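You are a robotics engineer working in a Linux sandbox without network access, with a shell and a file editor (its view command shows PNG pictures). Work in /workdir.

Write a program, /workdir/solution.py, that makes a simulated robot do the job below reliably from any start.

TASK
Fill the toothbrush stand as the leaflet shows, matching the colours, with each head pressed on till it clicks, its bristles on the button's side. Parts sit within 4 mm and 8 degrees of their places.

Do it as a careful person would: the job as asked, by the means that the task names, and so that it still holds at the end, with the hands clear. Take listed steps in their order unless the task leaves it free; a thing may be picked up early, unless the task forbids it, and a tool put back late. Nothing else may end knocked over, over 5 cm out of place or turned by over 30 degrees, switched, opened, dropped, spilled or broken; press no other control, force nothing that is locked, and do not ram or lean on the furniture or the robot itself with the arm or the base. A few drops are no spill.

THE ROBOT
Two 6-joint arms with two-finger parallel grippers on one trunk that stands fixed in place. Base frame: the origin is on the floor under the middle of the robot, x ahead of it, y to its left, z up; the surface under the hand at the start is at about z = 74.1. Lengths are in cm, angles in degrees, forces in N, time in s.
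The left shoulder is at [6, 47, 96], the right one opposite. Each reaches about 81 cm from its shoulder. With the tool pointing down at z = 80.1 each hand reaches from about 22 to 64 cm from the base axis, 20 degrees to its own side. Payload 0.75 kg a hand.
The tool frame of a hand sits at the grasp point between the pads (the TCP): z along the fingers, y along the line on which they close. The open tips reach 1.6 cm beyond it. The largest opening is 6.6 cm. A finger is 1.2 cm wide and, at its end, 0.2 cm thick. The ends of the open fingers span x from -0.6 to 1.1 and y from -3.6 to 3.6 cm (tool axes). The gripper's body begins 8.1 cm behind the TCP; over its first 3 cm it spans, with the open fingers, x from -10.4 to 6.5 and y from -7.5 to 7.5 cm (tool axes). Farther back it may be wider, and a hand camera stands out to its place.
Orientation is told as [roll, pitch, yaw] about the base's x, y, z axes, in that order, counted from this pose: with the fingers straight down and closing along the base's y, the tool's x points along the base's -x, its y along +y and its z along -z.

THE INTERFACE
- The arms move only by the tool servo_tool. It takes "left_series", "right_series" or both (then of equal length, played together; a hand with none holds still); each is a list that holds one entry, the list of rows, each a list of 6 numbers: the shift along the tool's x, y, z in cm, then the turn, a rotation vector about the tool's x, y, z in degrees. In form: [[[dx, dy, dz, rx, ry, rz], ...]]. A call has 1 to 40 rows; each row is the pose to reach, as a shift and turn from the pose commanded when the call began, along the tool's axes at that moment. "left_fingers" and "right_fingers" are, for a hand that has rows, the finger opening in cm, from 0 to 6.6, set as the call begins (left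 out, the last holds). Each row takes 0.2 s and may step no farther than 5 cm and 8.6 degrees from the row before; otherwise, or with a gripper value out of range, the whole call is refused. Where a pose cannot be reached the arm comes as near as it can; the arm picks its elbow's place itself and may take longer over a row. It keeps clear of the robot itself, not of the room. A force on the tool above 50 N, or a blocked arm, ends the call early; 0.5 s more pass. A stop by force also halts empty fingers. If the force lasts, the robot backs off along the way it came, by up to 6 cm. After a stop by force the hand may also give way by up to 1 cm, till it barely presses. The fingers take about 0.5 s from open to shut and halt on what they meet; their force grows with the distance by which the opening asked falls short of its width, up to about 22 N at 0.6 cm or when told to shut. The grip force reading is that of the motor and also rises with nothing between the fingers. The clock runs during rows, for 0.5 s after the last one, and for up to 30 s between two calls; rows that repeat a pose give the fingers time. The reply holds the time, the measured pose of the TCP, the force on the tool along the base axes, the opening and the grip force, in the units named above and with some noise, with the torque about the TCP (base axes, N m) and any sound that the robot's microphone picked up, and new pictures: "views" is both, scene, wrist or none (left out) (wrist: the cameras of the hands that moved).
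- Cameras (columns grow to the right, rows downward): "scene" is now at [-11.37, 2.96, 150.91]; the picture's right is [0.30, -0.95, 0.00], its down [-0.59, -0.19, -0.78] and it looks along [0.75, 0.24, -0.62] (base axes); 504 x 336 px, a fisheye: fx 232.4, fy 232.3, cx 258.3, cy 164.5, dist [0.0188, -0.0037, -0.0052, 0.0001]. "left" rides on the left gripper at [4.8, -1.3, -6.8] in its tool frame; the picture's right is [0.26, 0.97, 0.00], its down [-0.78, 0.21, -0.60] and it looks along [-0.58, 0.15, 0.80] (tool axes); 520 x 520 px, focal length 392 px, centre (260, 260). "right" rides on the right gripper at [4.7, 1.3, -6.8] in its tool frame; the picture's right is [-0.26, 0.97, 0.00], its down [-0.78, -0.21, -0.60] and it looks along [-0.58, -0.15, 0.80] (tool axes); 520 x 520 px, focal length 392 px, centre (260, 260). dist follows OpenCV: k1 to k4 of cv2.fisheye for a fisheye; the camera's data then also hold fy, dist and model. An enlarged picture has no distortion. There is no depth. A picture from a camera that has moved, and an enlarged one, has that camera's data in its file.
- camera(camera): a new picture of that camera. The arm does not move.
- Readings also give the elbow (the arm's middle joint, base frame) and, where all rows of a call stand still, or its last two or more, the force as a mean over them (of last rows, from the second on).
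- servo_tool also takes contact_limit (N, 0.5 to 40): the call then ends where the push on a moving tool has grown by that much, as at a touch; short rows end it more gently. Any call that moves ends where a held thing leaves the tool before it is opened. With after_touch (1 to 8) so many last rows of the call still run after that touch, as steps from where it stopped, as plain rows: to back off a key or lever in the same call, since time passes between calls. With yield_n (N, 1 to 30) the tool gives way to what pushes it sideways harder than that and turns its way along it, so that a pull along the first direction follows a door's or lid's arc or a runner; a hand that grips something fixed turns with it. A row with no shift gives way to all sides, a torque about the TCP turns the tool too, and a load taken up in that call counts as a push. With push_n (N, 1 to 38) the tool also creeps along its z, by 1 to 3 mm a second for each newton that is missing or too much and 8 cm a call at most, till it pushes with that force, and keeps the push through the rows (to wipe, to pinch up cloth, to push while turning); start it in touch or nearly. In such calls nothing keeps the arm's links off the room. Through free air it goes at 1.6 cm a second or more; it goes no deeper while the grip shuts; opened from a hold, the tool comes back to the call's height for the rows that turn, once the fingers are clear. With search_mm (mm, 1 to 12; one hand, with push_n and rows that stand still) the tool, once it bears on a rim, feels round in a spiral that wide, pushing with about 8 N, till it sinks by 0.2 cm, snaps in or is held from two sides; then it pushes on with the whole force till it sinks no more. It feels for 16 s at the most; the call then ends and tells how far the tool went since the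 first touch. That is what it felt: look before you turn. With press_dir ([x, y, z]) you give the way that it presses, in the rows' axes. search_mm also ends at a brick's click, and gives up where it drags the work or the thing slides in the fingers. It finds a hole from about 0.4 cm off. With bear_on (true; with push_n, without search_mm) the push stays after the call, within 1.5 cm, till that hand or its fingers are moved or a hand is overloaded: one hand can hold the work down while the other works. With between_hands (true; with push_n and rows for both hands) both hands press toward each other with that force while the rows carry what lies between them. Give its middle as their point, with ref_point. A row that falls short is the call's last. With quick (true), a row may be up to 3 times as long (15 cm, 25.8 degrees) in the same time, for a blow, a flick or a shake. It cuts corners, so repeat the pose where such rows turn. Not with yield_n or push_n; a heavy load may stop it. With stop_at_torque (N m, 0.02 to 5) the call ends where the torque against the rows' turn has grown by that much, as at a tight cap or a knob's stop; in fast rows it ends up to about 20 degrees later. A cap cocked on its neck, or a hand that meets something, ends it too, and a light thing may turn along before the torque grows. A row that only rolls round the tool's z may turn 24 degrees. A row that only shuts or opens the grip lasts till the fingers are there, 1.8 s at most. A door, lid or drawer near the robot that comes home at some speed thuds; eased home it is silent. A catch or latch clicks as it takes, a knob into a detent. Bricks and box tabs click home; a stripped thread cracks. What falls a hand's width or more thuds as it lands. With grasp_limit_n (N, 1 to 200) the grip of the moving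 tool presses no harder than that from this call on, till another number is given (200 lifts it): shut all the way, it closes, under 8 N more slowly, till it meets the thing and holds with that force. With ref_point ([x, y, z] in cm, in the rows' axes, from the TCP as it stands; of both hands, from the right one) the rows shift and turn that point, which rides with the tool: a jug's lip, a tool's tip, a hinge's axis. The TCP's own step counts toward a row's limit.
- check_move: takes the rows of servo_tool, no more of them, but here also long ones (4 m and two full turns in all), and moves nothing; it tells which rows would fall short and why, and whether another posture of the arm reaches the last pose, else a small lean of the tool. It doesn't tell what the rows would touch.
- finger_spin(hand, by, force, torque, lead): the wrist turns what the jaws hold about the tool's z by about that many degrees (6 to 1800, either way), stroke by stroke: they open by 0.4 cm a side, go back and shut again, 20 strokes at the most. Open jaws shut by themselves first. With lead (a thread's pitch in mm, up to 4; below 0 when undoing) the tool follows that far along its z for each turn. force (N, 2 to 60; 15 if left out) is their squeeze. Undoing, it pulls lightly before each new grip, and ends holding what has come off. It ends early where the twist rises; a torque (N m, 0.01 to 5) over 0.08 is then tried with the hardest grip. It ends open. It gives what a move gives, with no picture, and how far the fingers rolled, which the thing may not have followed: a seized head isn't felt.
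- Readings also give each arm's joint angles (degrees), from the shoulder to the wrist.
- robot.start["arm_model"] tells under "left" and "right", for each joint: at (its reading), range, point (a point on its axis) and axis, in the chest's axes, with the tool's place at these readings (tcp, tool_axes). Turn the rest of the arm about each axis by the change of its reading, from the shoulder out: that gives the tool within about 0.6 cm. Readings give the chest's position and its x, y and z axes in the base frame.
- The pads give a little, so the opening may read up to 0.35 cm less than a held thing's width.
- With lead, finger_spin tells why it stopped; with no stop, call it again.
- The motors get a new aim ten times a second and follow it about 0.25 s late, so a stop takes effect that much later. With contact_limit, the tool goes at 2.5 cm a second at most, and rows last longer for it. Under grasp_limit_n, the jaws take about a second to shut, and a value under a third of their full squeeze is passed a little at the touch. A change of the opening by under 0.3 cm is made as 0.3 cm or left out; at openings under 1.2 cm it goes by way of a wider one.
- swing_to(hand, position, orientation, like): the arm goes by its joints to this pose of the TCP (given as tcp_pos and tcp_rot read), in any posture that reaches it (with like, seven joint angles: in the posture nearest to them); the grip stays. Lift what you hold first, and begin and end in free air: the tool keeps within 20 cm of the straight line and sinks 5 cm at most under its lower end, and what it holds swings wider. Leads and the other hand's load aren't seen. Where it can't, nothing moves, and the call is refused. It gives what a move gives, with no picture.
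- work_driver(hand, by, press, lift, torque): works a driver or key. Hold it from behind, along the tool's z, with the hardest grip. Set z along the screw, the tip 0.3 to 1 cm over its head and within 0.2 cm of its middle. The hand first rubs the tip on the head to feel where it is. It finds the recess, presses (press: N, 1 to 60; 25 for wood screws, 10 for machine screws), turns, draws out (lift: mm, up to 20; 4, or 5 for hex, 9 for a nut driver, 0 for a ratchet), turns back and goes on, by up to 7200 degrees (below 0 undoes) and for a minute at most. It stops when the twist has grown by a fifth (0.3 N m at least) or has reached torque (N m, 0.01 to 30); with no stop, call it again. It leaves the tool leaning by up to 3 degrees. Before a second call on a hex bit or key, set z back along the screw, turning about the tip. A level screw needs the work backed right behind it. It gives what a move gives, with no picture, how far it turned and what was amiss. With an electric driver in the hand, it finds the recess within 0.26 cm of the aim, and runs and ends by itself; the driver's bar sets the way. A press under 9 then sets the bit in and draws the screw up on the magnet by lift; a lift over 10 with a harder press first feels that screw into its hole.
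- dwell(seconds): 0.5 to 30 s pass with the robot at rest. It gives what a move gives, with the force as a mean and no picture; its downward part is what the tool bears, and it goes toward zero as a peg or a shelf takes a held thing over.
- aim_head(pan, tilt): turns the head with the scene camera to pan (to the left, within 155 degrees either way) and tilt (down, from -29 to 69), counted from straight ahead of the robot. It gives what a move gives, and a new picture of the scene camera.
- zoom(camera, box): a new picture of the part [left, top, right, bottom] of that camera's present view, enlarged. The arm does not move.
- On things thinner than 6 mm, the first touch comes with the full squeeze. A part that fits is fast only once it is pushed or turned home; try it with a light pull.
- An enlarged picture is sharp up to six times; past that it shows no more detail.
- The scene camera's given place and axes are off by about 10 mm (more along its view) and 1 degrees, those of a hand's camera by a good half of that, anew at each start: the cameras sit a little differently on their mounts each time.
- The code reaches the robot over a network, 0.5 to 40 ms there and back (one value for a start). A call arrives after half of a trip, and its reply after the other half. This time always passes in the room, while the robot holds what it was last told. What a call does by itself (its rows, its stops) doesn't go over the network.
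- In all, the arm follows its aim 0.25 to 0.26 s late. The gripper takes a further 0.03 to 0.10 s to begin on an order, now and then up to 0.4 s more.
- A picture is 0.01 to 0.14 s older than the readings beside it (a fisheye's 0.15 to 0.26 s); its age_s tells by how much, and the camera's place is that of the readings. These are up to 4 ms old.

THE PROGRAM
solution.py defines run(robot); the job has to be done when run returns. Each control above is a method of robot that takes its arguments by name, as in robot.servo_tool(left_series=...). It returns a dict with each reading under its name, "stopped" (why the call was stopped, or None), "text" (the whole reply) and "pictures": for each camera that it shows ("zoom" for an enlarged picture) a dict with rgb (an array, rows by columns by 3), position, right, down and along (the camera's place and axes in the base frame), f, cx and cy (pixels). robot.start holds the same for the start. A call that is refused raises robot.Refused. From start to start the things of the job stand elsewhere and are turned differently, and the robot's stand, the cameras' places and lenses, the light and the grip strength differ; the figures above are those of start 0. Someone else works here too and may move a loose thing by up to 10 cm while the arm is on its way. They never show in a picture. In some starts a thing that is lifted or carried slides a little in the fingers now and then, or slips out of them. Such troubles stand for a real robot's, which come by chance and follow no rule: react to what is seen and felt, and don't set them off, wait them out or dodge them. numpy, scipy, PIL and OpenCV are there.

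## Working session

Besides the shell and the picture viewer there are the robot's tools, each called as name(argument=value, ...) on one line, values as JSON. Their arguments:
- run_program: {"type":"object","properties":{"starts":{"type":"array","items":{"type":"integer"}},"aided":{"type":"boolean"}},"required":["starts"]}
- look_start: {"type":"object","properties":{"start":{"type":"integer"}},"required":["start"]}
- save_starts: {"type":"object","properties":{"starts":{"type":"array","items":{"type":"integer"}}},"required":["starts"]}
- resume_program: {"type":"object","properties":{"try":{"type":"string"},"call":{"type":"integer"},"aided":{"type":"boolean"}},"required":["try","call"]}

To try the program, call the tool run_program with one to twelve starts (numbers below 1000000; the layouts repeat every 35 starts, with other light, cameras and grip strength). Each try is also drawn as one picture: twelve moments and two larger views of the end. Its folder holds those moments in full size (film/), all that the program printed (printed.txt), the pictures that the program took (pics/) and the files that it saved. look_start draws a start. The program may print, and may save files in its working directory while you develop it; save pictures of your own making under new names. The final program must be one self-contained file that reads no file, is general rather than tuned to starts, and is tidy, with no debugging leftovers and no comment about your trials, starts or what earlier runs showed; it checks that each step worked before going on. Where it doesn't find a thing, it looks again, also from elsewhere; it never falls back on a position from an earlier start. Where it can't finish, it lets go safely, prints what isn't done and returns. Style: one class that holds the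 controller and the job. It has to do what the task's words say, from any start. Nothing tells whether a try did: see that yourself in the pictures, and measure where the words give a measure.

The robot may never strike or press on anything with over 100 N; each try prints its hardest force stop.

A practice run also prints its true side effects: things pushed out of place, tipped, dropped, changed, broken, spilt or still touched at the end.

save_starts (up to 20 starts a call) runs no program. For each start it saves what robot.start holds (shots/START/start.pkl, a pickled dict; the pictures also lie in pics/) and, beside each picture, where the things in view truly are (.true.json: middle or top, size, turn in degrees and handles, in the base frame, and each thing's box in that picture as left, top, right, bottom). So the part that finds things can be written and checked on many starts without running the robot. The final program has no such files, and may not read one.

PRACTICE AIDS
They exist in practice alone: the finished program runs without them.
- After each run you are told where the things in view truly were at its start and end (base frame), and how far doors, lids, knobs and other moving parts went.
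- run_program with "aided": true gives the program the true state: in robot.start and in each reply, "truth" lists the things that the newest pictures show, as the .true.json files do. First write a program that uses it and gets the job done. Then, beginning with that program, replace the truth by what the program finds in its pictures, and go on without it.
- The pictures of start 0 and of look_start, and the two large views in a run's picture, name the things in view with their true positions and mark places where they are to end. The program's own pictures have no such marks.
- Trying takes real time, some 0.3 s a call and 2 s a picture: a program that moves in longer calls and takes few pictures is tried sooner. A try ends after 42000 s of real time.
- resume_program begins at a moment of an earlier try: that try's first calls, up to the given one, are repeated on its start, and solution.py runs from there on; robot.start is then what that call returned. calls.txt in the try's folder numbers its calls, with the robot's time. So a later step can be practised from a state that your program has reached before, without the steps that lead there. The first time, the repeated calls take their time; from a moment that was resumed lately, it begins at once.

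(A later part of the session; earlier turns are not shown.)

```bash
cd /workdir && cat src/c_vision.py
```

```text
# ---------------------------------------------------------------------------- pictures

def camera_pose(picture):
    axes = np.array([picture['right'], picture['down'], picture['along']]).T
    return twist(np.r_[picture['position'], Rotation.from_matrix(axes).as_rotvec(degrees=True)])


def project(view, points, pose=None):
    pose = view.pose if pose is None else pose
    seen = (points - pose[:3, 3]) @ pose[:3, :3]
    return seen[..., :2] / np.maximum(seen[..., 2:], 0.01) * view.f + view.centre


def rays(view, pixels):
    flat = (np.asarray(pixels, float) - view.centre) / view.f
    return flat @ view.pose[:3, :2].T + view.pose[:3, 2]


def at_height(view, pixels, height):
    ray = rays(view, pixels)
    return view.pose[:3, 3] + ray * (height - view.pose[Z, 3]) / np.minimum(ray[..., 2:], -0.01)


def in_frame(view, pixels, border):
    return ((pixels > border) & (pixels < np.array(view.rgb.shape[1::-1]) - 1 - border)).all(-1)


def sample(image, pixels):
    """The image's values at pixel places given as an array of at least two dimensions."""
    places = pixels.reshape(-1, pixels.shape[-2], 2).astype(np.float32)
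    values = cv2.remap(image, places, None, cv2.INTER_LINEAR, borderMode=cv2.BORDER_REPLICATE)
    return values.reshape(pixels.shape[:-1] + image.shape[2:])


def blur(image, sigma):
    return cv2.GaussianBlur(image.astype(np.float32), (0, 0), sigma)


def match_stand(view, height):
    """The likeness, pose and size of the best match for the stand with its top at that height."""
    step = 0.4
    xs, ys = np.arange(15, 85, step), np.arange(-55, 55, step)
    level = project(view, grid(xs, ys, [height])).reshape(len(xs), len(ys), 2)
    image = sample(np.log(blur(view.rgb.mean(2), 2) + 20), level)
    span = np.arange(-42, 43) * step
    around, best = grid(span, span, [0]), (-1,)
    for yaw, size in itertools.product(np.arange(-40, 41, 2.0), np.arange(0.85, 1.16, 0.03)):
        local = apply(turn(Z, -yaw), around)[:, :2] / size
        outside = (np.abs(local - (np.mean(STAND_X), 0)) - (np.ptp(STAND_X) / 2, STAND_Y[1])).max(1)
        hole = (norm(local[:, None] - HOLES[:, :2], axis=2) < HOLES[:, 2]).any(1)
        pattern = np.where(outside < 0, 1 - 0.8 * hole, 0)
        pattern = np.where(outside < 1, pattern - pattern[outside < 1].mean(), 0)
        match = cv2.filter2D(image, -1, (pattern / np.abs(pattern).sum()).reshape(len(span), -1))
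        i, j = np.unravel_index(match.argmax(), match.shape)
        if match[i, j] > best[0]:
            best = match[i, j], shift(xs[i], ys[j], height) @ turn(Z, yaw), size
    return best


def sight_holes(view, pose, reach):
    """The camera's pose against the stand of unit size, from the rims of its holes.

    The search begins within reach pixels of the given pose.  Gives the pose and a matrix that
    weighs departures from it, or None where too little of the rims is seen.
    """
    rims, grey = hole_rims(), view.rgb.mean(2)
    soft, moves, best = np.log(blur(grey, 1.5) + 20), grid(*[np.arange(-reach, reach + 1, 3)] * 2)[:, None], (-1,)
    for roll, closer in itertools.product(np.linspace(-1, 1, 5) * reach / 12, np.linspace(-1, 1, 3) * reach / 50):
        guess = pose @ twist([0, 0, closer, 0, 0, roll])
        outer, inner = (sample(soft, project(view, hole_rims(g)[::2], guess) + moves) for g in (0.5, -0.5))
        score = np.clip(outer - inner, -0.3, 0.3).mean(1)
        if score.max() > best[0]:
            best = score.max(), guess, moves[score.argmax()]
    _, pose, move = best
    wanted = project(view, rims, pose) + move
    pose = pose @ twist(least_squares(
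        lambda x: np.r_[0.05 * (project(view, rims, pose @ twist(x)) - wanted).ravel(), x[:3]], np.zeros(6)).x)
    light, rows = blur((grey / 255) ** 2.2, 0.6), np.arange(len(rims))
    for width in (8, 5, 3, 2):
        pixels = project(view, rims, pose)
        loops = pixels.reshape(len(HOLES), -1, 2)
        normal = unit((np.roll(loops, 1, 1) - np.roll(loops, -1, 1)).reshape(-1, 2)[:, ::-1] * (1, -1))
        steps = np.arange(-width - 1, width + 1.1, 0.5)
        line = sample(light, pixels[:, None] + steps[:, None] * normal[:, None])
        rise = line[:, 4:] - line[:, :-4]
        k = np.clip(rise.argmax(1), 1, rise.shape[1] - 2)
        before, peak, after = (rise[rows, k + i] for i in (-1, 0, 1))
        offset = steps[k + 2] + np.clip((before - after) / (before - 2 * peak + after - 1e-9), -2, 2) / 4
        edge = pixels + normal * offset[:, None]
        good = (peak > 0.12 * line[rows, k + 4]) & in_frame(view, edge, 3)
        if good.sum() < 100:
            return None
        fit = least_squares(lambda x: ((project(view, rims, pose @ twist(x)) - edge) * normal).sum(1)[good] + x[6],
                            np.zeros(7), loss='cauchy', f_scale=width / 6)
        pose = pose @ twist(fit.x)
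    if (np.abs(fit.fun) < 0.6).sum() < 130:
        return None
    spread = 0.04 * inv(fit.jac.T @ fit.jac)[:6, :6] + np.diag([0.02] * 3 + [0.03] * 3) ** 2
    return Record(pose=pose, weight=np.linalg.cholesky(inv(spread)).T, count=(np.abs(fit.fun) < 0.6).sum(), bias=fit.x[6])


# Hue, its half-range and the saturation from which a colour counts.
HUES = {'red': (4, 11, 0.42), 'orange': (24, 8, 0.5), 'yellow': (48, 9, 0.45), 'green': (122, 16, 0.25),
        'teal': (176, 14, 0.27), 'blue': (-140, 12, 0.38), 'purple': (-98, 14, 0.25), 'pink': (-25, 17, 0.22)}


def likeness(rgb, colour):
    """How well white-balanced pixels match a colour, from 0 to 1."""
    red, green, blue = np.moveaxis(rgb, -1, 0)
    value = np.maximum(np.maximum(red, green), blue) + 8
    a, b = (red - (green + blue) / 2) / value, 0.866 * (green - blue) / value
    saturation, cyan, cool = np.hypot(a, b), 0.707 * (b - a), -0.707 * (a + b)
    if colour in HUES:
        hue, spread, least = HUES[colour]
        off = np.abs((np.degrees(np.arctan2(b, a)) - hue + 180) % 360 - 180)
        return ramp(off, 1.9 * spread, spread) * ramp(saturation, 0.55 * least, least)
    if colour == 'bristle':
        return ramp(cyan, 0.015, 0.045) * ramp(cool, -0.03, 0.08) * ramp(saturation, 0.5, 0.4)
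    pale = ramp(saturation, 0.33, 0.22) * ramp(value, 40, 75)
    return pale * ramp(cyan, 0, 0.022) * ramp(cool, -0.04, 0.03) if colour in ('clear', 'cuff') else pale


def likenesses(rgb, colours):
    """The same for rows of pixels that each have their own colour."""
    match = np.zeros(rgb.shape[:-1])
    for colour in np.unique(colours):
        match[colours == colour] = likeness(rgb[colours == colour], colour)
    return match


def exposed(shape, pose, view, points, blockers):
    """Which points of a part the part itself leaves in sight, and which of these the view shows."""
    eye, world = view.pose[:3, 3], apply(pose, points)
    bare = ~hidden(shape.solids, apply(inv(pose), eye), points, -0.03)
    return bare, bare & in_frame(view, project(view, world), 3) & ~hidden(blockers + view.robot, eye, world, 0.12)


def outline(shape, pose, view, blockers):
    """The contours and colour seams that a part shows in a view, each with the colour on its inner side."""
    edges, axes = shape.edges, pose[:3, :3].T
    toward = apply(inv(pose), view.pose[:3, 3]) - edges.at
    facing, next_facing = ((normal * toward).sum(1) > 0 for normal in (edges.normal, edges.next_normal))
    contour = (facing != next_facing) & edges.convex
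    i = np.flatnonzero(contour | (facing & next_facing & edges.seam))
    bare, shown = exposed(shape, pose, view, edges.at[i], blockers)
    i = i[shown]
    points = apply(pose, edges.at[i])
    pixels = project(view, points)
    tangent = project(view, points + edges.along[i] @ axes) - pixels
    outward = np.where(contour[i, None], edges.normal[i] + edges.next_normal[i], edges.across[i]) @ axes
    normal = unit(tangent[:, ::-1] * (1, -1))
    normal *= np.sign(((project(view, points + 0.05 * outward) - pixels) * normal).sum(1))[:, None]
    return Record(points=points, pixels=pixels, normal=normal, weight=np.minimum(norm(tangent, axis=1) / 3, 1),
                  colour=np.where(facing[i], edges.colour[i], edges.next_colour[i]), share=len(i) / max(bare.sum(), 1))


def edge_marks(view, line, scale, reach):
    """The likeliest edges across an outline within reach: their offsets in cm and their merits."""
    step = max(1.0, 0.04 * scale)
    count = int(reach * scale / step) + 5
    places = line.pixels[:, None] + np.arange(-count, count + 1)[:, None] * step * line.normal[:, None]
    aside = 1.3 * step * line.normal[:, None, ::-1] * (1, -1)
    left, middle, right = (sample(view.colours, places + k * aside) for k in (-1, 0, 1))
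    rgb = (left + middle + right) / 3

    def contrast(change):
        return 1.45 * norm(change - 0.6 * change.mean(-1, keepdims=True), axis=-1)

    light = rgb ** 1.5
    rise = contrast(light[:, 2:] - light[:, :-2])
    before, peak, after = rise[:, :-2], rise[:, 1:-1], rise[:, 2:]
    strength = contrast(np.log((rgb[:, 3:-1] + 15) / (rgb[:, 1:-3] + 15)))
    skew = contrast(np.log((left + 15) / (right + 15)))[:, 2:-2]
    match, vivid = likenesses(rgb, line.colour), np.isin(line.colour, list(HUES))[:, None]
    inner, outer = match[:, :-4], match[:, 4:]
    merit = (peak > before) * (peak >= after) * strength ** 2 / (strength ** 2 + 0.05 * strength + 0.04 ** 2 + skew ** 2)
    merit *= np.where(vivid, (0.2 + 0.8 * inner) * (1 - 0.6 * outer), (0.4 + 0.6 * inner) * (1 - 0.15 * outer))
    offset = (np.arange(2 - count, count - 1) + np.clip((before - after) / (before - 2 * peak + after - 1e-6) / 2, -1, 1))
    best = np.argsort(-merit, axis=1)[:, :5]
    return np.take_along_axis(offset, best, 1) * step / scale, np.take_along_axis(merit, best, 1)


def gather_marks(shape, pose, pivot, views, blockers, reach):
    """The edge marks of all views, with how the outline follows a twist about the pivot and a shift of each view."""
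    columns = []
    for n, view in enumerate(views):
        line = outline(shape, pose, view, blockers)
        if len(line.points) < 4:
            continue
        scale = view.f / np.median((line.points - view.pose[:3, 3]) @ view.pose[:3, 2])
        slope = np.c_[line.normal, ((view.centre - line.pixels) / view.f * line.normal).sum(1)] @ view.pose[:3, :3].T
        follow = np.zeros((len(slope), 6 + 2 * len(views)))
        follow[:, :3], follow[:, 6 + 2 * n:8 + 2 * n] = slope @ pose[:3, :3], line.normal
        follow[:, 3:6] = np.radians(np.cross(line.points - apply(pose, pivot), slope) @ pose[:3, :3])
        columns.append((follow, *edge_marks(view, line, scale, reach), line.weight,
                        np.full(len(slope), np.hypot(0.6 / scale, 0.035)), [line.share]))
    return joined(columns, 'follow', 'offset', 'merit', 'weight', 'noise', 'share') if columns else None


def colour_match(shape, pose, views, blockers):
    """The share of a part's surface in sight that has the colour it should."""
    faces, matched, total = shape.faces, 0, 1e-9
    for view in views:
        facing = (unit(apply(inv(pose), view.pose[:3, 3]) - faces.at) * faces.normal).sum(1)
        i = np.flatnonzero(facing > 0.4)
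        i = i[::len(i) // 120 + 1]
        i = i[exposed(shape, pose, view, faces.at[i], blockers)[1]]
        if len(i):
            rgb = sample(view.colours, project(view, apply(pose, faces.at[i])))
            weight = faces.area[i] * facing[i] * np.where(np.isin(faces.colour[i], [*HUES, 'bristle']), 4, 1)
            matched, total = matched + weight @ likenesses(rgb, faces.colour[i]), total + weight.sum()
    return matched / total


def fit_part(shape, guess, views, blockers, spread, pivot=None):
    """The pose near the guess in which a part's outline best meets the edges in the views.

    spread tells how far off the guess may be, along and about the part's axes at the pivot.
    The result has the pose, how well edges and colours agree (0 to 1), how many whole outlines
    were in sight, and what doubt is left (as spread).
    """
    pivot = UP * shape.height / 2 if pivot is None else pivot
    distances = [norm(view.pose[:3, 3] - guess[:3, 3]) for view in views]
    spread = np.r_[spread, np.repeat(0.015 + 0.0007 * np.array(distances), 2)]
    lever = max(norm(shape.corners - pivot, axis=1).max() * spread[3:5].max(), shape.radius * spread[5])
    reach = min(2 * np.hypot(spread[:3].max(), np.radians(lever)), 2.2)
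    pose, random = guess, np.random.default_rng(0)
    for scope, tries in ((reach, 400), (max(reach / 2.5, 0.25), 40), (0.2, 1)):
        marks = gather_marks(shape, pose, pivot, views, blockers, scope)
        if marks is None:
            return Record(pose=guess, edges=0.0, colours=0.0, seen=0.0, evidence=0.0, doubt=spread[:6])
        so_far = np.r_[untwist(shift(-pivot) @ inv(guess) @ pose @ shift(pivot)), np.zeros(2 * len(views))]

        def agreement(steps, slack):
            misses = marks.offset - (steps @ marks.follow.T)[..., None]
            merit = marks.merit * np.exp(-0.5 * (misses / np.hypot(marks.noise, slack)[:, None]) ** 2)
            return misses, merit, merit.max(2) @ marks.weight - 0.7 * (((steps + so_far) / spread) ** 2).sum(1)

        steps = random.normal(0, spread * min(scope / reach, 1), (tries, len(spread)))
        steps[0] = steps[:, 6:] = 0
        steps = steps[np.argsort(-agreement(steps, scope / 6)[2])[:12]]
        for slack in scope * np.array([0.2, 0.15, 0.1, 0.07, 0.04, 0, 0]):
            misses, merit, _ = agreement(steps, slack)
            pull = merit ** 3 + 1e-30
            weighted = (0.4 * merit.max(2) * marks.weight / (marks.noise ** 2 + slack ** 2))[:, None] * marks.follow.T
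            stiffness = weighted @ marks.follow + np.diag(spread ** -2)
            force = weighted @ ((pull * misses).sum(2) / pull.sum(2))[..., None] - ((steps + so_far) / spread ** 2)[..., None]
            steps = steps + np.linalg.solve(stiffness, force)[..., 0]
        _, merit, score = agreement(steps, 0)
        best = score.argmax()
        pose = pose @ shift(pivot) @ twist(steps[best]) @ shift(-pivot)
    edges = merit[best].max(1) @ marks.weight / marks.weight.sum()
    return Record(pose=pose, edges=edges, evidence=(edges - 0.25) * marks.weight.sum(), seen=marks.share.sum(),
                  colours=colour_match(shape, pose, views, blockers), doubt=np.sqrt(np.diag(inv(stiffness[best])))[:6])


def middle_run(flags, start):
    """The first and last index of the run of true flags round start."""
    breaks = np.r_[-1, np.flatnonzero(~flags), len(flags)]
    return breaks[breaks < start].max() + 1, breaks[breaks > start].min() - 1


def feature_points(views):
    """Points in space where distinct features of the views meet."""
    sift, matcher, points = cv2.SIFT_create(600), cv2.BFMatcher(), [np.zeros((0, 3))]
    features = [sift.detectAndCompute(cv2.cvtColor(view.rgb, cv2.COLOR_RGB2GRAY), None) for view in views]
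    for (a, (keys_a, traits_a)), (b, (keys_b, traits_b)) in itertools.combinations(zip(views, features), 2):
        base = b.pose[:3, 3] - a.pose[:3, 3]
        if min(len(keys_a), len(keys_b)) < 2 or not 7 < norm(base) < 40:
            continue
        pairs = [m for m, rival in matcher.knnMatch(traits_a, traits_b, k=2) if m.distance < 0.8 * rival.distance]
        if pairs:
            ray_a = unit(rays(a, [keys_a[m.queryIdx].pt for m in pairs]))
            ray_b = unit(rays(b, [keys_b[m.trainIdx].pt for m in pairs]))
            across = np.cross(ray_a, ray_b)
            depth = (np.cross(base, ray_b) * across).sum(1) / ((across ** 2).sum(1) + 1e-9)
            good = (np.abs(unit(across) @ base) < 0.12) & (norm(across, axis=1) > 0.15) & (depth > 10)
            points.append((a.pose[:3, 3] + depth[:, None] * ray_a)[good])
    return np.vstack(points)
```

```bash
cd /workdir && cat src/d_motion.py src/e_look.py
```

```text
class StandFiller:
    """The controller and the job.  A step that doesn't work out raises RuntimeError."""

    def __init__(self, robot):
        self.robot = robot
        self.readings = dict(robot.start)
        self.random = np.random.default_rng(1)
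        self.arms = [self.new_arm('left', -1), self.new_arm('right', 1)]
        self.lens = robot.start['pictures']['scene']
        self.scene_mount, self.white = np.eye(4), {}
        self.stand, self.size = None, 1.0
        self.mat = self.mat_top = self.table_top = None
        self.screens, self.ground, self.unknown, self.parts = [], [], [], []

    def new_arm(self, name, sign):
        shoulder = shift(SHOULDER * (1, sign, 1))
        arm = Record(name=name, sign=sign, shoulder=shoulder, base=shoulder, offsets=np.zeros(6), mount=np.eye(4),
                     opening=WIDEST, load=None, adrift=True, lens=self.robot.start['pictures'][name])
        arm.command = self.read_pose(arm)
        arm.camera = inv(arm.command) @ camera_pose(arm.lens)
        return arm

    # ------------------------------------------------------------------------ moving

    def call(self, control, **arguments):
        reply = getattr(self.robot, control)(**arguments)
        self.readings.update(reply)
        return reply

    def other(self, arm):
        return self.arms[arm is self.arms[0]]

    def read_pose(self, arm):
        """The tool's pose as the motors tell it."""
        roll, pitch, yaw = self.readings[f'{arm.name}_tcp_rot']
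        return shift(self.readings[f'{arm.name}_tcp_pos']) @ turn(Z, yaw) @ turn(Y, pitch) @ turn(X, roll) @ turn(Y, 180)

    def joints(self, arm):
        return np.delete(self.readings[f'{arm.name}_joint angles'], 2).astype(float)

    def width(self, arm):
        return self.readings[f'{arm.name}_width']

    def told(self, arm, joints):
        """The pose that has to be commanded to get these joints."""
        return arm.shoulder @ links(arm.sign, joints)[2]

    def true(self, arm, joints):
        """The pose that the tool truly has at these joints."""
        return arm.base @ links(arm.sign, joints + arm.offsets)[2]

    def joints_for(self, arm, tool):
        return solve_joints(arm.sign, inv(arm.base) @ tool) - arm.offsets

    def correction(self, arm, joints):
        return self.true(arm, joints) @ inv(self.told(arm, joints))

    def tool(self, arm):
        """Where the tool truly is."""
        return self.correction(arm, self.joints(arm)) @ self.read_pose(arm)

    def play(self, arm, commands, opening=None, **options):
        """Commands the poses one after the other."""
        if opening is not None:
            arm.opening = options[f'{arm.name}_fingers'] = float(opening)
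        for first in range(0, len(commands), 40):
            batch = commands[first:first + 40]
            rows = [untwist(inv(arm.command) @ pose).tolist() for pose in batch]
            reply = self.call('servo_tool', **{f'{arm.name}_series': [rows]}, **options)
            arm.command = batch[-1]
            if reply['stopped'] or 'out of reach' in reply['text']:
                arm.command, arm.adrift = self.read_pose(arm), True
                raise RuntimeError(f"the {arm.name} arm stopped early ({reply['stopped'] or 'out of reach'})")
        return reply

    def anchor(self, arm):
        """Makes the commanded pose known again; rows count from it.  Only in free air."""
        if arm.adrift:
            position, orientation = (list(map(float, self.readings[f'{arm.name}_tcp_{key}'])) for key in ('pos', 'rot'))
            pose = self.read_pose(arm)
            self.call('swing_to', hand=arm.name, position=position, orientation=orientation,
                      like=list(map(float, self.readings[f'{arm.name}_joint angles'])))
            arm.command, arm.adrift = pose, False

    def commanded_joints(self, arm):
        return solve_joints(arm.sign, inv(arm.shoulder) @ arm.command)

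    def sweep(self, arm, stops, opening=None):
        """Goes by the joints through the stops, easing in and out of each."""
        commands, here = [], self.commanded_joints(arm)
        for there in stops:
            path = self.told(arm, np.linspace(here, there, 21))
            steps = np.array([untwist(inv(a) @ b) for a, b in zip(path, path[1:])])
            pace = max(norm(steps[:, :3], axis=1).max() / (3.2 if arm.load else 4.5), norm(steps[:, 3:], axis=1).max() / 8,
                       np.abs(there - here).max() / 200)
            ease = (1 - np.cos(np.linspace(0, np.pi, int(32 * pace) + 4)[1:, None])) / 2
            commands += [*self.told(arm, here + ease * (there - here)), path[-1]]
            here = there
        self.play(arm, commands, opening)

    def arm_solids(self, arm, camera=True):
        upper, fore, _ = (arm.base @ link for link in links(arm.sign, self.joints(arm) + arm.offsets))
        tool = self.tool(arm)
        solids = placed(HAND_BODY + HAND_CAMERA * camera, tool) + placed(LIMB, fore) + placed(LIMB, upper)
        for side, finger in zip((-1, 1), FINGERS):
            solids += placed(finger, tool @ shift(0, side * self.width(arm) / 2, 0))
        return solids

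    def part_solids(self, but=()):
        return [s for part in self.parts if part.pose is not None and not any(part is p for p in but)
                for s in placed(part.shape.solids, part.pose)]

    def obstacles(self, arm, but=()):
        return (TRUNK + self.screens + self.ground + self.unknown + self.arm_solids(self.other(arm))
                + self.part_solids([arm.load, *but]))

    def clearance(self, arm, joints, balls, obstacles, limit):
        """The least room between the obstacles and the arm, with those balls on its tool, for each posture."""
        _, fore, tool = (arm.base @ link for link in links(arm.sign, joints + arm.offsets))
        centres = np.concatenate([apply(tool, balls[:, :3]), apply(fore, LIMB_BALLS[:, :3])], -2)
        radii = np.r_[balls[:, 3], LIMB_BALLS[:, 3]]
        return (gap(obstacles, centres, radii + limit) - radii).min(-1)

    def route(self, arm, goal, opening):
        """Stops that lead from the present joints to the goal, clear of everything."""
        obstacles, balls = self.obstacles(arm), np.vstack([hand_balls(w) for w in {opening, self.width(arm)}])
        if arm.load:
            held = arm.load.shape.balls
            balls = np.vstack([balls, np.c_[apply(arm.hold, held[:, :3]), held[:, 3]]])
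        ends = np.array([self.joints(arm), goal])
        tools = self.true(arm, ends)
        inward = unit((arm.base[:3, 3] - tools[:, :3, 3]) * (1, 1, 0))
        detours = np.vstack([self.joints_for(arm, shift(UP * up + inward * back) @ tools)
                             for up in (3, 6, 10, 15, 21, 28) for back in (0, 5, 12)])
        detours = np.vstack([detours, detours + self.random.normal(0, 6, detours.shape)])
        nodes = np.vstack([ends, detours[joint_room(detours) > 0]])
        end_room = self.clearance(arm, ends, balls, obstacles, 2.0) - 0.25

        def length(a, b):
            return norm((nodes[a] - nodes[b]) * (1.1, 1.1, 0.8, 0.35, 0.4, 0.25))

        def free(a, b):
            path = np.linspace(nodes[a], nodes[b], int(length(a, b)) + 3)
            from_ends = norm(self.true(arm, path)[:, None, :3, 3] - tools[:, :3, 3], axis=2)
            needed = np.minimum((end_room + 0.2 * np.maximum(from_ends - 3, 0)).min(1), 1.7)
            return (self.clearance(arm, path, balls, obstacles, 2.0) >= needed).all()

        queue, reached = [(0.0, 0.0, [0])], set()
        while queue:
            _, cost, path = heapq.heappop(queue)
            if path[-1] in reached or (len(path) > 1 and not free(*path[-2:])):
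                continue
            if path[-1] == 1:
                return nodes[path[1:]]
            reached.add(path[-1])
            for node in set(range(len(nodes))) - reached:
                so_far = cost + length(path[-1], node) + 8
                heapq.heappush(queue, (so_far + length(node, 1), so_far, path + [node]))
        raise RuntimeError(f'no clear way for the {arm.name} arm')

    def travel(self, arm, goal, opening=None):
        self.sweep(arm, self.route(arm, goal, self.width(arm) if opening is None else opening), opening)

    def park(self, arm):
        if np.abs(self.joints(arm) - arm.rest).max() > 3:
            self.travel(arm, arm.rest)
        self.anchor(arm)

    # ------------------------------------------------------------------------ looking

    def photo(self, arm=None, box=None):
        """A picture of an arm's camera, or of the scene camera, with its calibrated pose."""
        name = arm.name if arm else 'scene'
        reply = self.call('camera', camera=name) if box is None else self.call('zoom', camera=name, box=list(map(float, box)))
        picture = reply['pictures'][name if box is None else 'zoom']
        view = Record(rgb=np.array(picture['rgb'], np.uint8), f=picture['f'], told=camera_pose(picture), arm=arm,
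                      centre=np.array([picture['cx'], picture['cy']]) - 0.5, joints=self.joints(arm) if arm else None,
                      robot=TRUNK + [s for a in self.arms for s in self.arm_solids(a, camera=a is not arm)])
        return self.develop(view)

    def develop(self, view):
        view.pose = self.view_pose(view)
        view.colours = blur(view.rgb, 0.6) / self.white.get(view.arm.name if view.arm else 'scene', 1)
        return view

    def view_pose(self, view):
        if view.arm:
            return self.correction(view.arm, view.joints) @ view.told @ view.arm.mount
        return view.told @ self.scene_mount

    def zoom_box(self, arm, points):
        """The square in a camera's picture that takes in the points, or None if they are out of view."""
        lens = arm.lens if arm else self.lens
        pose = self.tool(arm) @ arm.camera @ arm.mount if arm else camera_pose(lens) @ self.scene_mount
        seen = apply(inv(pose), points)
        flat = seen[:, :2] / np.maximum(seen[:, 2:], 0.1)
        if lens.get('model') == 'fisheye':
            flat = cv2.fisheye.distortPoints(flat[None], np.eye(3), np.array(lens['dist'], float))[0]
        pixels, frame = flat * lens['f'] + (lens['cx'], lens['cy']), np.array(np.shape(lens['rgb'])[1::-1])
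        low, high = np.clip(pixels.min(0), 0, frame), np.clip(pixels.max(0), 0, frame)
        if (high - low).min() < 2:
            return None
        half = np.clip((high - low).max(), frame.max() / 6, frame.min() - 1) / 2
        middle = np.clip((low + high) / 2, half + 0.1, frame - half - 0.1)
        return np.r_[middle - half, middle + half]

    def panorama(self):
        """A sharp picture of the whole table, pieced together from enlargements of the scene camera."""
        middle, side = np.array([self.lens['cx'], self.lens['cy'] - 10]), np.shape(self.lens['rgb'])[1] / 6
        wide = self.photo(box=np.r_[middle - (1.8 * side, side), middle + (1.8 * side, side)])
        view = Record(**{**vars(wide), 'f': 1250.0, 'centre': np.array([920.0, 500.0])})
        frame = (1840, 880)

        def spread(tile, image):
            scale = view.f / tile.f
            return cv2.warpAffine(image.astype(np.float32), np.c_[scale * np.eye(2), view.centre - scale * tile.centre], frame)

        rough = spread(wide, wide.rgb)
        total, weights = rough * 1e-3, np.full(frame[::-1], 1e-3, np.float32)
        for place in grid((-1.3, -0.44, 0.44, 1.3), (-0.43, 0.43)):
            tile = self.photo(box=np.r_[middle + (place - 0.5) * side, middle + (place + 0.5) * side])
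            rows, columns = (ramp(np.minimum(np.arange(n), np.arange(n)[::-1]), 2, 25) for n in tile.rgb.shape[:2])
            weight, image = spread(tile, np.outer(rows, columns)), spread(tile, tile.rgb)
            usable = (weight > 0.5) & (rough[..., 1] > 30) & (np.maximum(rough, image).max(2) < 235)
            gain = rough[usable].sum() / image[usable].sum() if usable.any() else 1
            total += image * (gain * weight[..., None])
            weights += weight
        view.rgb = np.clip(total / weights[..., None] + 0.5, 0, 255).astype(np.uint8)
        return self.develop(view)

    def viewpoints(self, arm, point, distances, count=2500):
        """Clear postures in which the hand's camera shows the point above its fingers."""
        def draw(low, high):
            return self.random.uniform(low, high, count)

        cameras = (shift(point) @ turn(Z, draw(-180, 180)) @ turn(Y, draw(125, 178)) @ shift(0, 0, -draw(*distances))
                   @ turn(Z, draw(20, 160)) @ turn(X, -17))
        joints = self.joints_for(arm, cameras @ inv(arm.camera @ arm.mount))
        joints = joints[joint_room(joints) > 6]
        return joints[self.clearance(arm, joints, hand_balls(WIDEST), self.obstacles(arm), 2.5) > 2]

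    def find_stand(self):
        """Folds the arms out of the view and finds the stand with the scene camera."""
        for arm in self.arms:
            joints = self.joints(arm)
            arm.rest = np.array([-15.0, -28, 112, 0, 75, 0])
            self.sweep(arm, [np.array([joints[0], -25, 100, 0, 100, joints[5]]), arm.rest], WIDEST)
            self.anchor(arm)
        for pan, tilt in ((0, 52), (15, 48), (-15, 48)):
            self.lens = self.call('aim_head', pan=pan, tilt=tilt)['pictures']['scene']
            self.call('dwell', seconds=0.5)
            view = self.panorama()
            _, self.stand, self.size = match_stand(view, TABLE_HEIGHT + MAT_THICKNESS + STAND_HEIGHT)
            if self.sight_stand(view, 18):
                return view
        raise RuntimeError('the stand is not to be seen')

    def against_stand(self, pose):
        pose = inv(self.stand) @ pose
        pose[:3, 3] /= self.size
        return pose

    def sight_stand(self, view, reach):
        view.sight = sight_holes(view, self.against_stand(view.pose), reach)
        return view.sight is not None

    def calibrate(self, scene):
        """Finds the arms' joint offsets, the cameras' mounts and the stand's pose and size from many views."""
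        stand, size, views = self.stand, self.size, [scene]
        arm_prior = [2, 2, 2, 3, 3, 3] + [0.2, 0.2, 0.2, 0.4, 0.4, 0.01] + [0.6, 0.6, 0.9, 0.4, 0.4, 0.4]
        prior = np.array([2, 2, 2, 3, 0.04] + [1, 1, 1.5, 1, 1, 1] + arm_prior * 2)

        def misfit(x):
            values = x * prior
            self.stand, self.size = stand @ shift(values[:3]) @ turn(Z, values[3]), size * (1 + values[4])
            self.scene_mount = twist(values[5:11])
            for each, (offsets, base, mount) in zip(self.arms, values[11:].reshape(2, 3, 6)):
                each.offsets, each.base, each.mount = offsets, each.shoulder @ twist(base), twist(mount)
            return np.concatenate([x] + [v.sight.weight @ untwist(inv(v.sight.pose) @ self.against_stand(self.view_pose(v)))
                                         for v in views])

        self.unknown = placed([solid(grid((-80, 80), (-90, 90), (-20, 16))), solid(grid((9, 80), (-45, 45), (-20, 30)))], stand)
        estimate = np.zeros(len(prior))
        for arm in self.arms:
            options = self.viewpoints(arm, stand[:3, 3], (24, 38), 12000)
            options = options[(np.abs(options[:, [3, 5]]).max(1) < 95) & (options[:, 4] < 100)]
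            weight, seen = np.array([2, 1.5, 1.5, 0.7, 1, 0.7]), 0
            for _ in range(3):
                tour = [options[self.random.integers(len(options))]]
                while len(tour) < 11 - seen:
                    tour.append(options[norm((options[:, None] - tour) * weight, axis=2).min(1).argmax()])
                while tour:
                    self.travel(arm, tour.pop(norm(tour - self.joints(arm), axis=1).argmin()))
                    view = self.photo(arm)
                    if self.sight_stand(view, 75 if seen < 3 else 36):
                        views.append(view)
                        seen += 1
                        estimate = least_squares(misfit, estimate, max_nfev=3).x
                        misfit(estimate)
                if seen >= 9:
                    break
            else:
                raise RuntimeError(f'the {arm.name} camera does not make out the stand')
            aside = np.array([27, stand[Y, 3] / 3 - 44 * arm.sign, 109])
            toward = stand[:3, 3] - aside
            arm.rest = self.joints_for(arm, shift(aside) @ turn(Z, np.degrees(np.arctan2(toward[Y], toward[X]))) @ turn(Y, 140))
            self.park(arm)
        misfit(least_squares(misfit, estimate, loss='soft_l1', f_scale=3, max_nfev=12).x)
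        mat = self.on_stand(grid((-8.5, -10), range(-12, 13), [-STAND_HEIGHT]))
        for arm in (None, *self.arms):
            places = [(v, project(v, mat, self.view_pose(v))) for v in views if v.arm is arm]
            rgb = np.vstack([sample(blur(v.rgb, 2), pixels)[in_frame(v, pixels, 0)] for v, pixels in places]) + 1
            self.white[arm.name if arm else 'scene'] = np.float32(np.median(rgb / rgb.mean(1, keepdims=True), 0) / MAT_COLOUR)
        return [self.develop(view) for view in views]

    def on_stand(self, points):
        """Where points lie that are given against the stand of unit size."""
        return apply(self.stand, self.size * np.asarray(points, float))

    def find_furniture(self, scene, views):
        """Enters the stand, the mat, the table and the leaflet as things to keep clear of."""
        xs, ys = np.arange(-25, 15, 0.1), np.arange(-44, 44, 0.1)
        rgb = sample(scene.colours, project(scene, self.on_stand(grid(xs, ys, [-STAND_HEIGHT]))).reshape(len(xs), len(ys), 2))
        change = np.log((blur(rgb, 1) + 5) / (np.median(rgb[np.abs(xs + 9) < 1][:, np.abs(ys) < 15], (0, 1)) + 5))
        mat = (change.mean(2) < 0.45) & (np.ptp(change, axis=2) < 0.16)
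        front, back = xs[list(middle_run(mat[:, np.abs(np.abs(ys) - 23) < 8].mean(1) > 0.3, np.searchsorted(xs, -9)))]
        right, left = ys[list(middle_run((mat[(xs > front) & (xs < back)].mean(0) > 0.2) | (np.abs(ys) < 25), len(ys) // 2))]
        self.mat = np.array([[front, right], [max(back, STAND_X[1]), left]])
        self.mat_top = self.stand[Z, 3] - self.size * STAND_HEIGHT
        self.table_top = self.mat_top - self.size * MAT_THICKNESS
        corners = grid(np.add(STAND_X, (1.5, -1.5)), np.add(STAND_Y, (1.5, -1.5)), (-STAND_HEIGHT, 0))
        self.screens = [solid(*self.on_stand(corners + 1.5 * turn(Z, np.arange(0, 360, 30))[:, None, :3, 0])), self.find_leaflet(views)]
        self.ground = [solid(self.on_stand(grid(*self.mat.T, (-5, -STAND_HEIGHT)))),
                       solid(grid((0, 150), (-120, 120), (50, self.table_top)))]

    def find_leaflet(self, views):
        """A solid for the leaflet on its board: the steep plane behind the stand that bears the most print."""
        points = apply(inv(self.stand), feature_points(views))
        points = points[(np.abs(points - (28, 0, 16)) < (22, 55, 18)).all(1)]
        best = np.zeros(len(points), bool)
        for a, b, c in self.random.choice(points, (300, 3)) if len(points) else ():
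            normal = unit(np.cross(b - a, c - a))
            close = np.abs((points - a) @ normal) < 0.25
            if abs(normal[X]) > 0.5 and close.sum() > best.sum():
                best = close
        if best.sum() < 40:
            return placed([solid(grid((14, 40), (-18, 18), (-5, 28)))], self.stand)[0]
        points = points[best]
        normal = np.linalg.svd(points - points.mean(0), full_matrices=False)[2][2]
        along = unit(np.cross(UP, normal))
        upward = np.cross(normal, along)
        places = np.sort((points - points.mean(0)) @ along)
        first, last = middle_run(np.r_[places[4:] - places[:-4] < 3], len(places) // 2)
        heights = np.array([-5, max(np.percentile(points[:, Z], 99) + 3, 24)]) - points[:, Z].mean()
        face = points.mean(0) + grid((places[first] - 1.5, places[last + 4] + 1.5), heights / upward[Z]) @ [along, upward]
        return placed([solid(face, face * (1, 1, 0) + (3, 0, -5))], self.stand)[0]

    def survey(self, views, spots, count):
        """More pictures from each hand, chosen to show the spots that the views so far show least."""
        solids, taken = self.screens + self.part_solids(), []

        def shown(view, blockers):
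            eye = view.pose[:3, 3]
            return (in_frame(view, project(view, spots), 25) & ~hidden(blockers, eye, spots, 0)) * ramp(norm(spots - eye, axis=1), 75, 35)

        seen = sum(shown(view, view.robot + solids) for view in views)
        fingers = [s for side, finger in zip((-1, 1), FINGERS) for s in placed(finger, shift(0, side * WIDEST / 2, 0))]
        for arm in self.arms:
            for _ in range(count):
                need = 0.45 ** seen * (1.2 - ramp(arm.sign * spots[:, Y], -10, 10))
                options = np.vstack([self.viewpoints(arm, spot, (30, 46), 500)[:8]
                                     for spot in self.random.choice(spots, 25, p=need / need.sum())])
                gains = [shown(Record(pose=tool @ arm.camera, f=arm.lens['f'], centre=(arm.lens['cx'], arm.lens['cy']),
                                      rgb=arm.lens['rgb']), placed(fingers, tool) + solids) for tool in self.true(arm, options)]
                if gains:
                    best = np.argmax(np.array(gains) @ need)
                    self.travel(arm, options[best], WIDEST)
                    taken.append(self.photo(arm))
                    seen = seen + gains[best]
            self.park(arm)
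        return taken
```

```bash
cd /workdir && cat src/f_find.py src/z_dev.py src/zz_collect.py tools/data.py tools/det.py
```

```text
    # ------------------------------------------------------------------------ finding the parts

    def list_parts(self, views):
        """The parts in the leaflet's order; the dots on the stand's front give each brush its colour."""
        tints, votes = ('blue', 'pink', 'green', 'yellow'), np.zeros((4, 4))
        for hole, view in itertools.product(range(4), views):
            dot = self.on_stand(grid([STAND_X[0] - 0.05], HOLES[hole, Y] + np.linspace(-0.6, 0.6, 5), np.linspace(-2, -0.7, 5)))
            pixels = project(view, dot)
            shown = in_frame(view, pixels, 2) & ~hidden(self.screens + view.robot, view.pose[:3, 3], dot, 0)
            votes[hole] += [likeness(sample(view.colours, pixels), tint) @ shown for tint in tints]
        order = max(itertools.permutations(range(4)), key=lambda order: votes[range(4), order].sum())
        wanted = [(kind, None, 4 + n) for n, kind in enumerate(('tube', 'floss', 'timer', 'mug'))]
        wanted += [(kind, tints[order[hole]], hole) for kind in ('handle', 'ring') for hole in range(4)]
        wanted += [(kind, None, None) for kind in ('head', 'cover') for _ in range(4)]
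        self.parts = [Record(kind=kind, tint=tint, hole=hole, name=f'{tint} {kind}' if tint else kind, pose=None, done=False,
                             failures=0, shape=make_shape(kind, tint, self.size)) for kind, tint, hole in wanted]

    def fit(self, part, guess, views, spread, pivot=None):
        """Fits a part in those of the views that show it best and from the most different sides."""
        blockers = self.screens + self.part_solids([part])
        if len(views) > 6:
            axis = apply(guess, np.outer(np.linspace(0.1, 1, 5), UP * part.shape.height))
            eyes = np.array([view.pose[:3, 3] for view in views]) - axis[2]
            worth = np.array([view.f * (in_frame(view, project(view, axis), 10)
                                        & ~hidden(blockers + view.robot, view.pose[:3, 3], axis, 0)).mean() ** 2
                              for view in views]) / norm(eyes, axis=1).clip(25)
            chosen = []
            for _ in range(6):
                best = worth.argmax()
                chosen.append(views[best])
                worth *= ramp(angle_between(eyes, eyes[best]), -15, 35)
                worth[best] = -1
            views = chosen
        fit = fit_part(part.shape, guess, views, blockers, np.array(spread, float), pivot)
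        fit.quality = fit.edges * fit.colours * ramp(fit.seen, 0, 0.8)
        return fit

    def colour_map(self, colour, views):
        """A function that gives, for a height, how well the views agree on that colour over the table."""
        known, layers, maps = [p for p in self.parts if p.pose is not None], [], {}
        for view in views:
            small = view.colours[::2, ::2]
            lattice = np.stack(np.meshgrid(*(np.arange(5, n, 10) for n in view.rgb.shape[1::-1])), -1)
            floor = at_height(view, lattice.reshape(-1, 2), self.mat_top + 8)
            free = ~hidden(view.robot, view.pose[:3, 3], floor, 0.1).reshape(lattice.shape[:2])
            free = cv2.resize(free.astype(np.float32), small.shape[1::-1])
            for part in known:
                pixels = project(view, apply(part.pose, part.shape.corners * (1.12, 1.12, 1)))
                if np.abs(pixels).max() < 5000:
                    cv2.fillConvexPoly(free, cv2.convexHull((pixels / 2).round().astype(np.int32)), 0)
            layers.append(np.dstack([likeness(small, colour) * free, free]) * (1 if view.arm else 2))

        def at(height):
            height = round(height / CELL) * CELL
            if height not in maps:
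                total, cells = 0, np.array([[CELL, 0, AREA[0, X]], [0, CELL, AREA[0, Y]], [0, 0, height], [0, 0, 1]])
                counts = np.round((AREA[1] - AREA[0]) / CELL).astype(int)
                index = np.dstack([*np.indices(counts), np.ones(counts)])
                for view, layer in zip(views, layers):
                    pixels = project(view, index @ cells[:3].T).astype(np.float32) / 2
                    total = total + cv2.remap(layer, pixels.clip(-9, 9999), None, cv2.INTER_LINEAR)
                maps[height] = total[..., 0] / (total[..., 1] + 1)
            return maps[height]
        return at

    def guesses(self, part, views):
        """Resting poses of a part that put its telltale colour where the views show that colour, best first."""
        colour, marks, radius = TELLTALES[part.kind]
        level, found = self.colour_map(part.tint if colour == 'tint' else colour, views), []
        marks, soft = self.size * np.insert(np.array(marks, float), Y, 0, axis=1), 0.55 * radius / CELL
        taken = self.screens + self.part_solids([part])
        for rest, floor in itertools.product(ways_to_rest(part.shape), (self.table_top, self.mat_top, self.stand[Z, 3])):
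            score = 0
            for x, y, z in apply(rest, marks):
                layer = level(floor + z)
                score = score + cv2.warpAffine(layer, np.c_[np.eye(2), [-y / CELL, -x / CELL]], layer.shape[::-1]) ** 0.5
            score = (score / len(marks)) ** 2
            score = blur(score, soft) - 0.5 * blur(score, 3 * soft)
            for cell in np.argwhere((score > max(0.03, 0.4 * score.max())) & (score == cv2.dilate(score, np.ones((7, 7))))):
                found.append((score[tuple(cell)] * (1.2 if rest[Z, Z] > 0.9 else 1), shift(*(AREA[0] + CELL * cell), floor) @ rest, floor))
        poses = []
        for _, pose, floor in sorted(found, key=lambda entry: -entry[0])[:300]:
            axis = apply(pose, np.outer((0.2, 0.5, 0.8), UP * part.shape.height))
            borne = floor < self.stand[Z, 3] or gap(self.screens[:1], axis[1:2] * (1, 1, 0) + floor * UP, 1)[0] < 0.5
            if borne and gap(taken, axis, 3).min() > 0.4 * min(part.shape.radius, part.shape.height / 3):
                poses.append(pose)
        return poses

    def detect(self, part, views):
        """The best fit of a part anywhere on the table, or None."""
        poses, best, tried = self.guesses(part, views), None, []
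        middle = UP * part.shape.height / 2
        for pose in poses:
            if any(norm(apply(pose, middle) - apply(old, middle)) < 1.3 and norm(untwist(inv(old) @ pose)[3:]) < 35 for old in tried):
                continue
            tried.append(pose)
            lean = 25 if part.kind == 'ring' else 9
            fit = self.fit(part, pose, views, (0.4, 0.4, 0.5, lean, lean, 15))
            if best is None or fit.quality > best.quality:
                best = fit
            if len(tried) >= (4 if best.quality > 0.45 else 14 if best.quality > 0.33 else 30):
                break
        if best and part.kind in KEYED:
            best = max((self.fit(part, best.pose @ turn(Z, yaw), views, (0.15, 0.15, 0.15, 2, 2, 20))
                        for yaw in range(0, KEYED[part.kind], 40)), key=lambda fit: fit.evidence)
        return best if best and best.quality > 0.02 else None

    def detect_missing(self, views):
        """Looks for every part whose place isn't known."""
        missing = sorted((p for p in self.parts if p.pose is None), key=lambda p: list(TELLTALES).index(p.kind))
        for part in missing:
            fit = self.detect(part, views)
            part.pose = fit.pose if fit else None
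        for part in missing:
            if part.pose is not None:
                part.last = fit = self.fit(part, part.pose, views, (0.15, 0.15, 0.15, 3, 3, 5))
                part.pose = fit.pose if fit.quality > 0.1 else None


import pickle, time, traceback
np.set_printoptions(precision=2, suppress=True, linewidth=200)
class Dev(StandFiller):
    def __init__(s, robot):
        super().__init__(robot); s.log = []; s.store = []; s.truth = {}; s.t0=time.time(); s.out=open('dev.txt','w')
        s.rec('start', {}, robot.start)
    def say(s,*a): print('#%d %.0fs'%(len(s.log)-1,s.readings['time_s']),*a,file=s.out,flush=True)
    def rec(s, name, kw, r):
        d = {k: v for k, v in r.items() if k != 'pictures'}
        d['pictures'] = {k: {a: b for a, b in v.items() if a != 'rgb'} for k, v in r.get('pictures', {}).items()}
        s.log.append((name, kw, d, time.time()))
    def call(s, control, **kw):
        r = super().call(control, **kw); s.rec(control, kw, r)
        extra = [t for t in r['text'].split('\n') if not t.startswith(('time_s', 'left_', 'right_', 'chest', 'head', 'left joints', 'right joints'))]
        if extra and control not in ('zoom', 'camera'): s.say(control, extra)
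        return r
    def photo(s, arm=None, box=None):
        v = super().photo(arm, box); v.n = len(s.log) - 1; return v
    def panorama(s):
        v = super().panorama(); v.file = 'pano%d.png' % v.n; cv2.imwrite(v.file, v.rgb[..., ::-1]); return v
    def slim(s, v): return Record(**{k: (x.name if k == 'arm' and x else x) for k, x in vars(v).items() if k in ('f','centre','pose','told','joints','robot','arm','n','file','sight')})
    def save(s): pickle.dump(s.log, open('log.pkl', 'wb')); pickle.dump(s.store, open('store.pkl', 'wb'))
    def state(s): return dict(stand=s.stand, size=s.size, scene_mount=s.scene_mount, arms=[{k: v for k, v in vars(a).items() if k not in ('lens', 'load')} for a in s.arms])
    def work(s):
        scene = s.find_stand(); views = s.calibrate(scene)
        e = np.array([untwist(inv(v.sight.pose) @ s.against_stand(v.pose)) for v in views])
        print(len(views), 'res', e.std(0), 'size %.3f' % s.size, 'scene', untwist(s.scene_mount), 'cpu %.0f real %.0f' % (time.process_time(), time.time() - s.t0))
        s.say([int(v.sight.count) for v in views], np.array([v.sight.bias for v in [scene]+views]))
        for a in s.arms: s.say(a.offsets, untwist(inv(a.shoulder) @ a.base), untwist(a.mount))
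        rest=[s.photo(a) for a in s.arms]
        survey=rest+s.survey(views+rest, grid(np.arange(20,76,4),np.arange(-48,49,4),[s.stand[2,3]+1]),3)
        scene.pose = s.view_pose(scene)
        s.store.append(('cal', s.state(), s.slim(scene), [s.slim(v) for v in views], [s.slim(v) for v in survey]))

def run(robot):
    d = Dev(robot)
    try: d.work()
    finally: d.save()
import sys,glob,pickle,json,time; sys.path.insert(0,'/workdir')
from main import *
np.set_printoptions(precision=2, suppress=True, linewidth=220)
NAMES={'toothbrush handle':'handle','marker ring':'ring','head cover':'cover','toothpaste':'tube','floss':'floss','timer':'timer','mug':'mug','new brush':'head'}
def kind_of(n):
    for k,v in NAMES.items():
        if k in n: return v,(n.split()[0] if v in('handle','ring') else None)
    return None,None
import functools
@functools.lru_cache(None)
def picmap(d):
    L=pickle.load(open(d+'/log.pkl','rb')); fs=sorted((f for f in glob.glob(d+'/pics/*.png') if '/000_' not in f),key=lambda f:int(f.split('/')[-1].split('_')[0]))
    return dict(zip([i for i,l in enumerate(L) if i and l[2]['pictures']],fs))
def picfile(d,n): return picmap(d)[n]
def fat(d,v):
    v.rgb=cv2.imread(d+'/'+v.file if hasattr(v,'file') else picfile(d,v.n))[...,::-1].copy(); return v
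def load(d):
    _,st,scene,cal,sur=pickle.load(open(d+'/store.pkl','rb'))[0]; L=pickle.load(open(d+'/log.pkl','rb')); T=[]
    for l in L:
        for t in l[2].get('truth',[]):
            if not any(t['name']==u['name'] and norm(np.subtract(t['centre'],u['centre']))<.5 for u in T): T.append(t)
    return Record(d=d,**st,scene=fat(d,scene),cal=[fat(d,v) for v in cal],sur=[fat(d,v) for v in sur],truth=[t for t in T if kind_of(t["name"])[0]])
DIRS=sorted(glob.glob('/workdir/data/start*'),key=lambda s:int(s.split('start')[-1]))
def crop(v,P,size=200,pad=1.25,pts=(),label=''):
    uv=project(v,P); c=(uv.min(0)+uv.max(0))/2; w=(uv.max(0)-uv.min(0)).max()*pad+6; k=size/w
    A=np.c_[k*np.eye(2),size/2-k*c]; im=cv2.warpAffine(v.rgb,A,(size,size),flags=cv2.INTER_CUBIC)
    for p,col in pts:
        for q in p@A[:,:2].T+A[:,2]:
            if 0<=q[0]<size-1 and 0<=q[1]<size-1: im[int(q[1]+.5),int(q[0]+.5)]=col
    for i,t in enumerate(label.split('\n')): cv2.putText(im,t,(1,10+11*i),0,.36,(255,255,0))
    return im
def sheet(ims,cols,f='/tmp/a.png'):
    ims=list(ims)+[ims[0]*0]*(-len(ims)%cols); cv2.imwrite(f,np.vstack([np.hstack(ims[i:i+cols]) for i in range(0,len(ims),cols)])[...,::-1])
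def prep(D):
    top=apply(D.stand,D.size*grid((-8.5,-10),range(-12,13),[-2.7])); D.white={}
    for a in (None,'left','right'):
        c=np.vstack([sample(blur(v.rgb,2),project(v,top))[in_frame(v,project(v,top),0)] for v in [D.scene]+D.cal if v.arm==a])+1; D.white[a]=np.float32(np.median(c/c.mean(1,keepdims=True),0)/MAT_COLOUR)
    D.views=[D.scene]+D.cal+D.sur
    for v in D.views: v.robot[1]=TRUNK[1]
    for v in D.views: v.colours=blur(v.rgb,.6)/D.white[v.arm]
    D.block=placed([solid(D.size*grid(STAND_X,STAND_Y,(-2.6,0)))],D.stand); return D
def offline(D):
    s=StandFiller(Record(start=pickle.load(open('/workdir/shots/0/start.pkl','rb')))); s.stand,s.size,s.scene_mount=D.stand,D.size,D.scene_mount
    for a,b in zip(s.arms,D.arms): vars(a).update(b)
    return s
def align(A,B):
    x=least_squares(lambda x:(apply(twist(x),A-A.mean(0))+A.mean(0)-B).ravel(),np.zeros(6),loss='cauchy',f_scale=.1); return x.fun.reshape(-1,3)
import sys; sys.path.insert(0,'/workdir/tools')
from data import *
from multiprocessing import Pool
def one(d):
    cv2.setNumThreads(1); D=prep(load(d)); s=offline(D); t0=time.time(); s.find_furniture(D.scene,D.cal); t1=time.time(); s.list_parts(D.views); s.detect_missing(D.views); t2=time.time()
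    im=D.scene.rgb.copy(); bad=[]; used=set()
    for p in s.parts:
        if p.pose is None: bad.append(p.name+' MISSING'); continue
        for u in outline(p.shape,p.pose,D.scene,[]).pixels: cv2.circle(im,tuple(u.round().astype(int)),1,(0,255,0),-1)
    cv2.polylines(im,[project(D.scene,s.on_stand(grid(*s.mat.T,[-2.7])))[[0,1,3,2]].astype(np.int32),project(D.scene,s.on_stand(grid(STAND_X,STAND_Y,[0])))[[0,1,3,2]].astype(np.int32)],True,(0,255,255),2)
    g=grid(range(0,1840,8),range(0,880,8)); 
    for u in g[hidden(s.screens[1:],D.scene.pose[:3,3],at_height(D.scene,g,s.table_top),0)]: cv2.circle(im,tuple(u.astype(int)),1,(255,0,0),-1)
    for t in D.truth:
        k,tint=kind_of(t['name']); c=[p for p in s.parts if p.kind==k and p.tint==tint and p.pose is not None]
        if not c: continue
        p=min(c,key=lambda p:norm(apply(p.pose,UP*p.shape.height/2)-t['centre'])); e=apply(p.pose,UP*p.shape.height/2)-t['centre']; tl=angle_between(p.pose[:3,2],UP); tl=min(tl,180-tl) if k=='ring' else tl
        m=KEYED.get(k,1); ey=(untwist(p.pose)[5]-t['yaw']-90+m/2)%m-m/2
        if norm(e)>1.3 or abs(e[2])>.4 or abs(tl-t['tilt'])>5 or abs(ey)>5: bad.append('%s %s tilt %.0f/%d yaw %.0f q%.2f'%(p.name,e,tl,t['tilt'],ey,p.last.quality))
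    cv2.imwrite('/tmp/det_%s.png'%d.split('start')[-1],im[...,::-1]); q=sorted((round(float(p.last.quality),2),p.name) for p in s.parts if p.pose is not None)
    pickle.dump((s.parts,s.screens,s.ground,s.mat,s.mat_top,s.table_top),open(d+'/parts.pkl','wb'))
    ex=[]
    for k,tint in (('cover',None),('head',None),('ring','blue'),('ring','yellow'),('ring','pink'),('tube',None)):
        f=s.detect(Record(kind=k,tint=tint,shape=make_shape(k,tint,s.size)),D.views)
        if f and f.quality>.06: ex.append('%s%s %.2f*%.2f s%.1f'%(k,(tint or ' ')[0],f.edges,f.colours,f.seen))
    for p in s.parts:
        if p.kind=='cover' and p.pose is not None and p.pose[2,2]<.5: ex.append('lying dir %s ev %s'%((inv(s.stand)@p.pose)[0,2:],[round(s.fit(p,U,D.views,(.3,.3,.3,3,3,5)).evidence) for U in (p.pose,p.pose@shift(0,0,p.shape.height)@turn(X,180))]))
    return '%s %.0fs %s %s FALSE %s'%(d[-7:],t2-t1,q[:2],bad,ex)
    return '%s %.0f+%.0fs mat %s %s %s'%(d[-7:],t1-t0,t2-t1,s.mat.ravel().round(1),q[:2],bad)
if __name__=='__main__':
    for r in Pool(2).imap(one,[d for d in DIRS if len(sys.argv)<2 or d.split('start')[-1] in sys.argv[1:]]): print(r)
```

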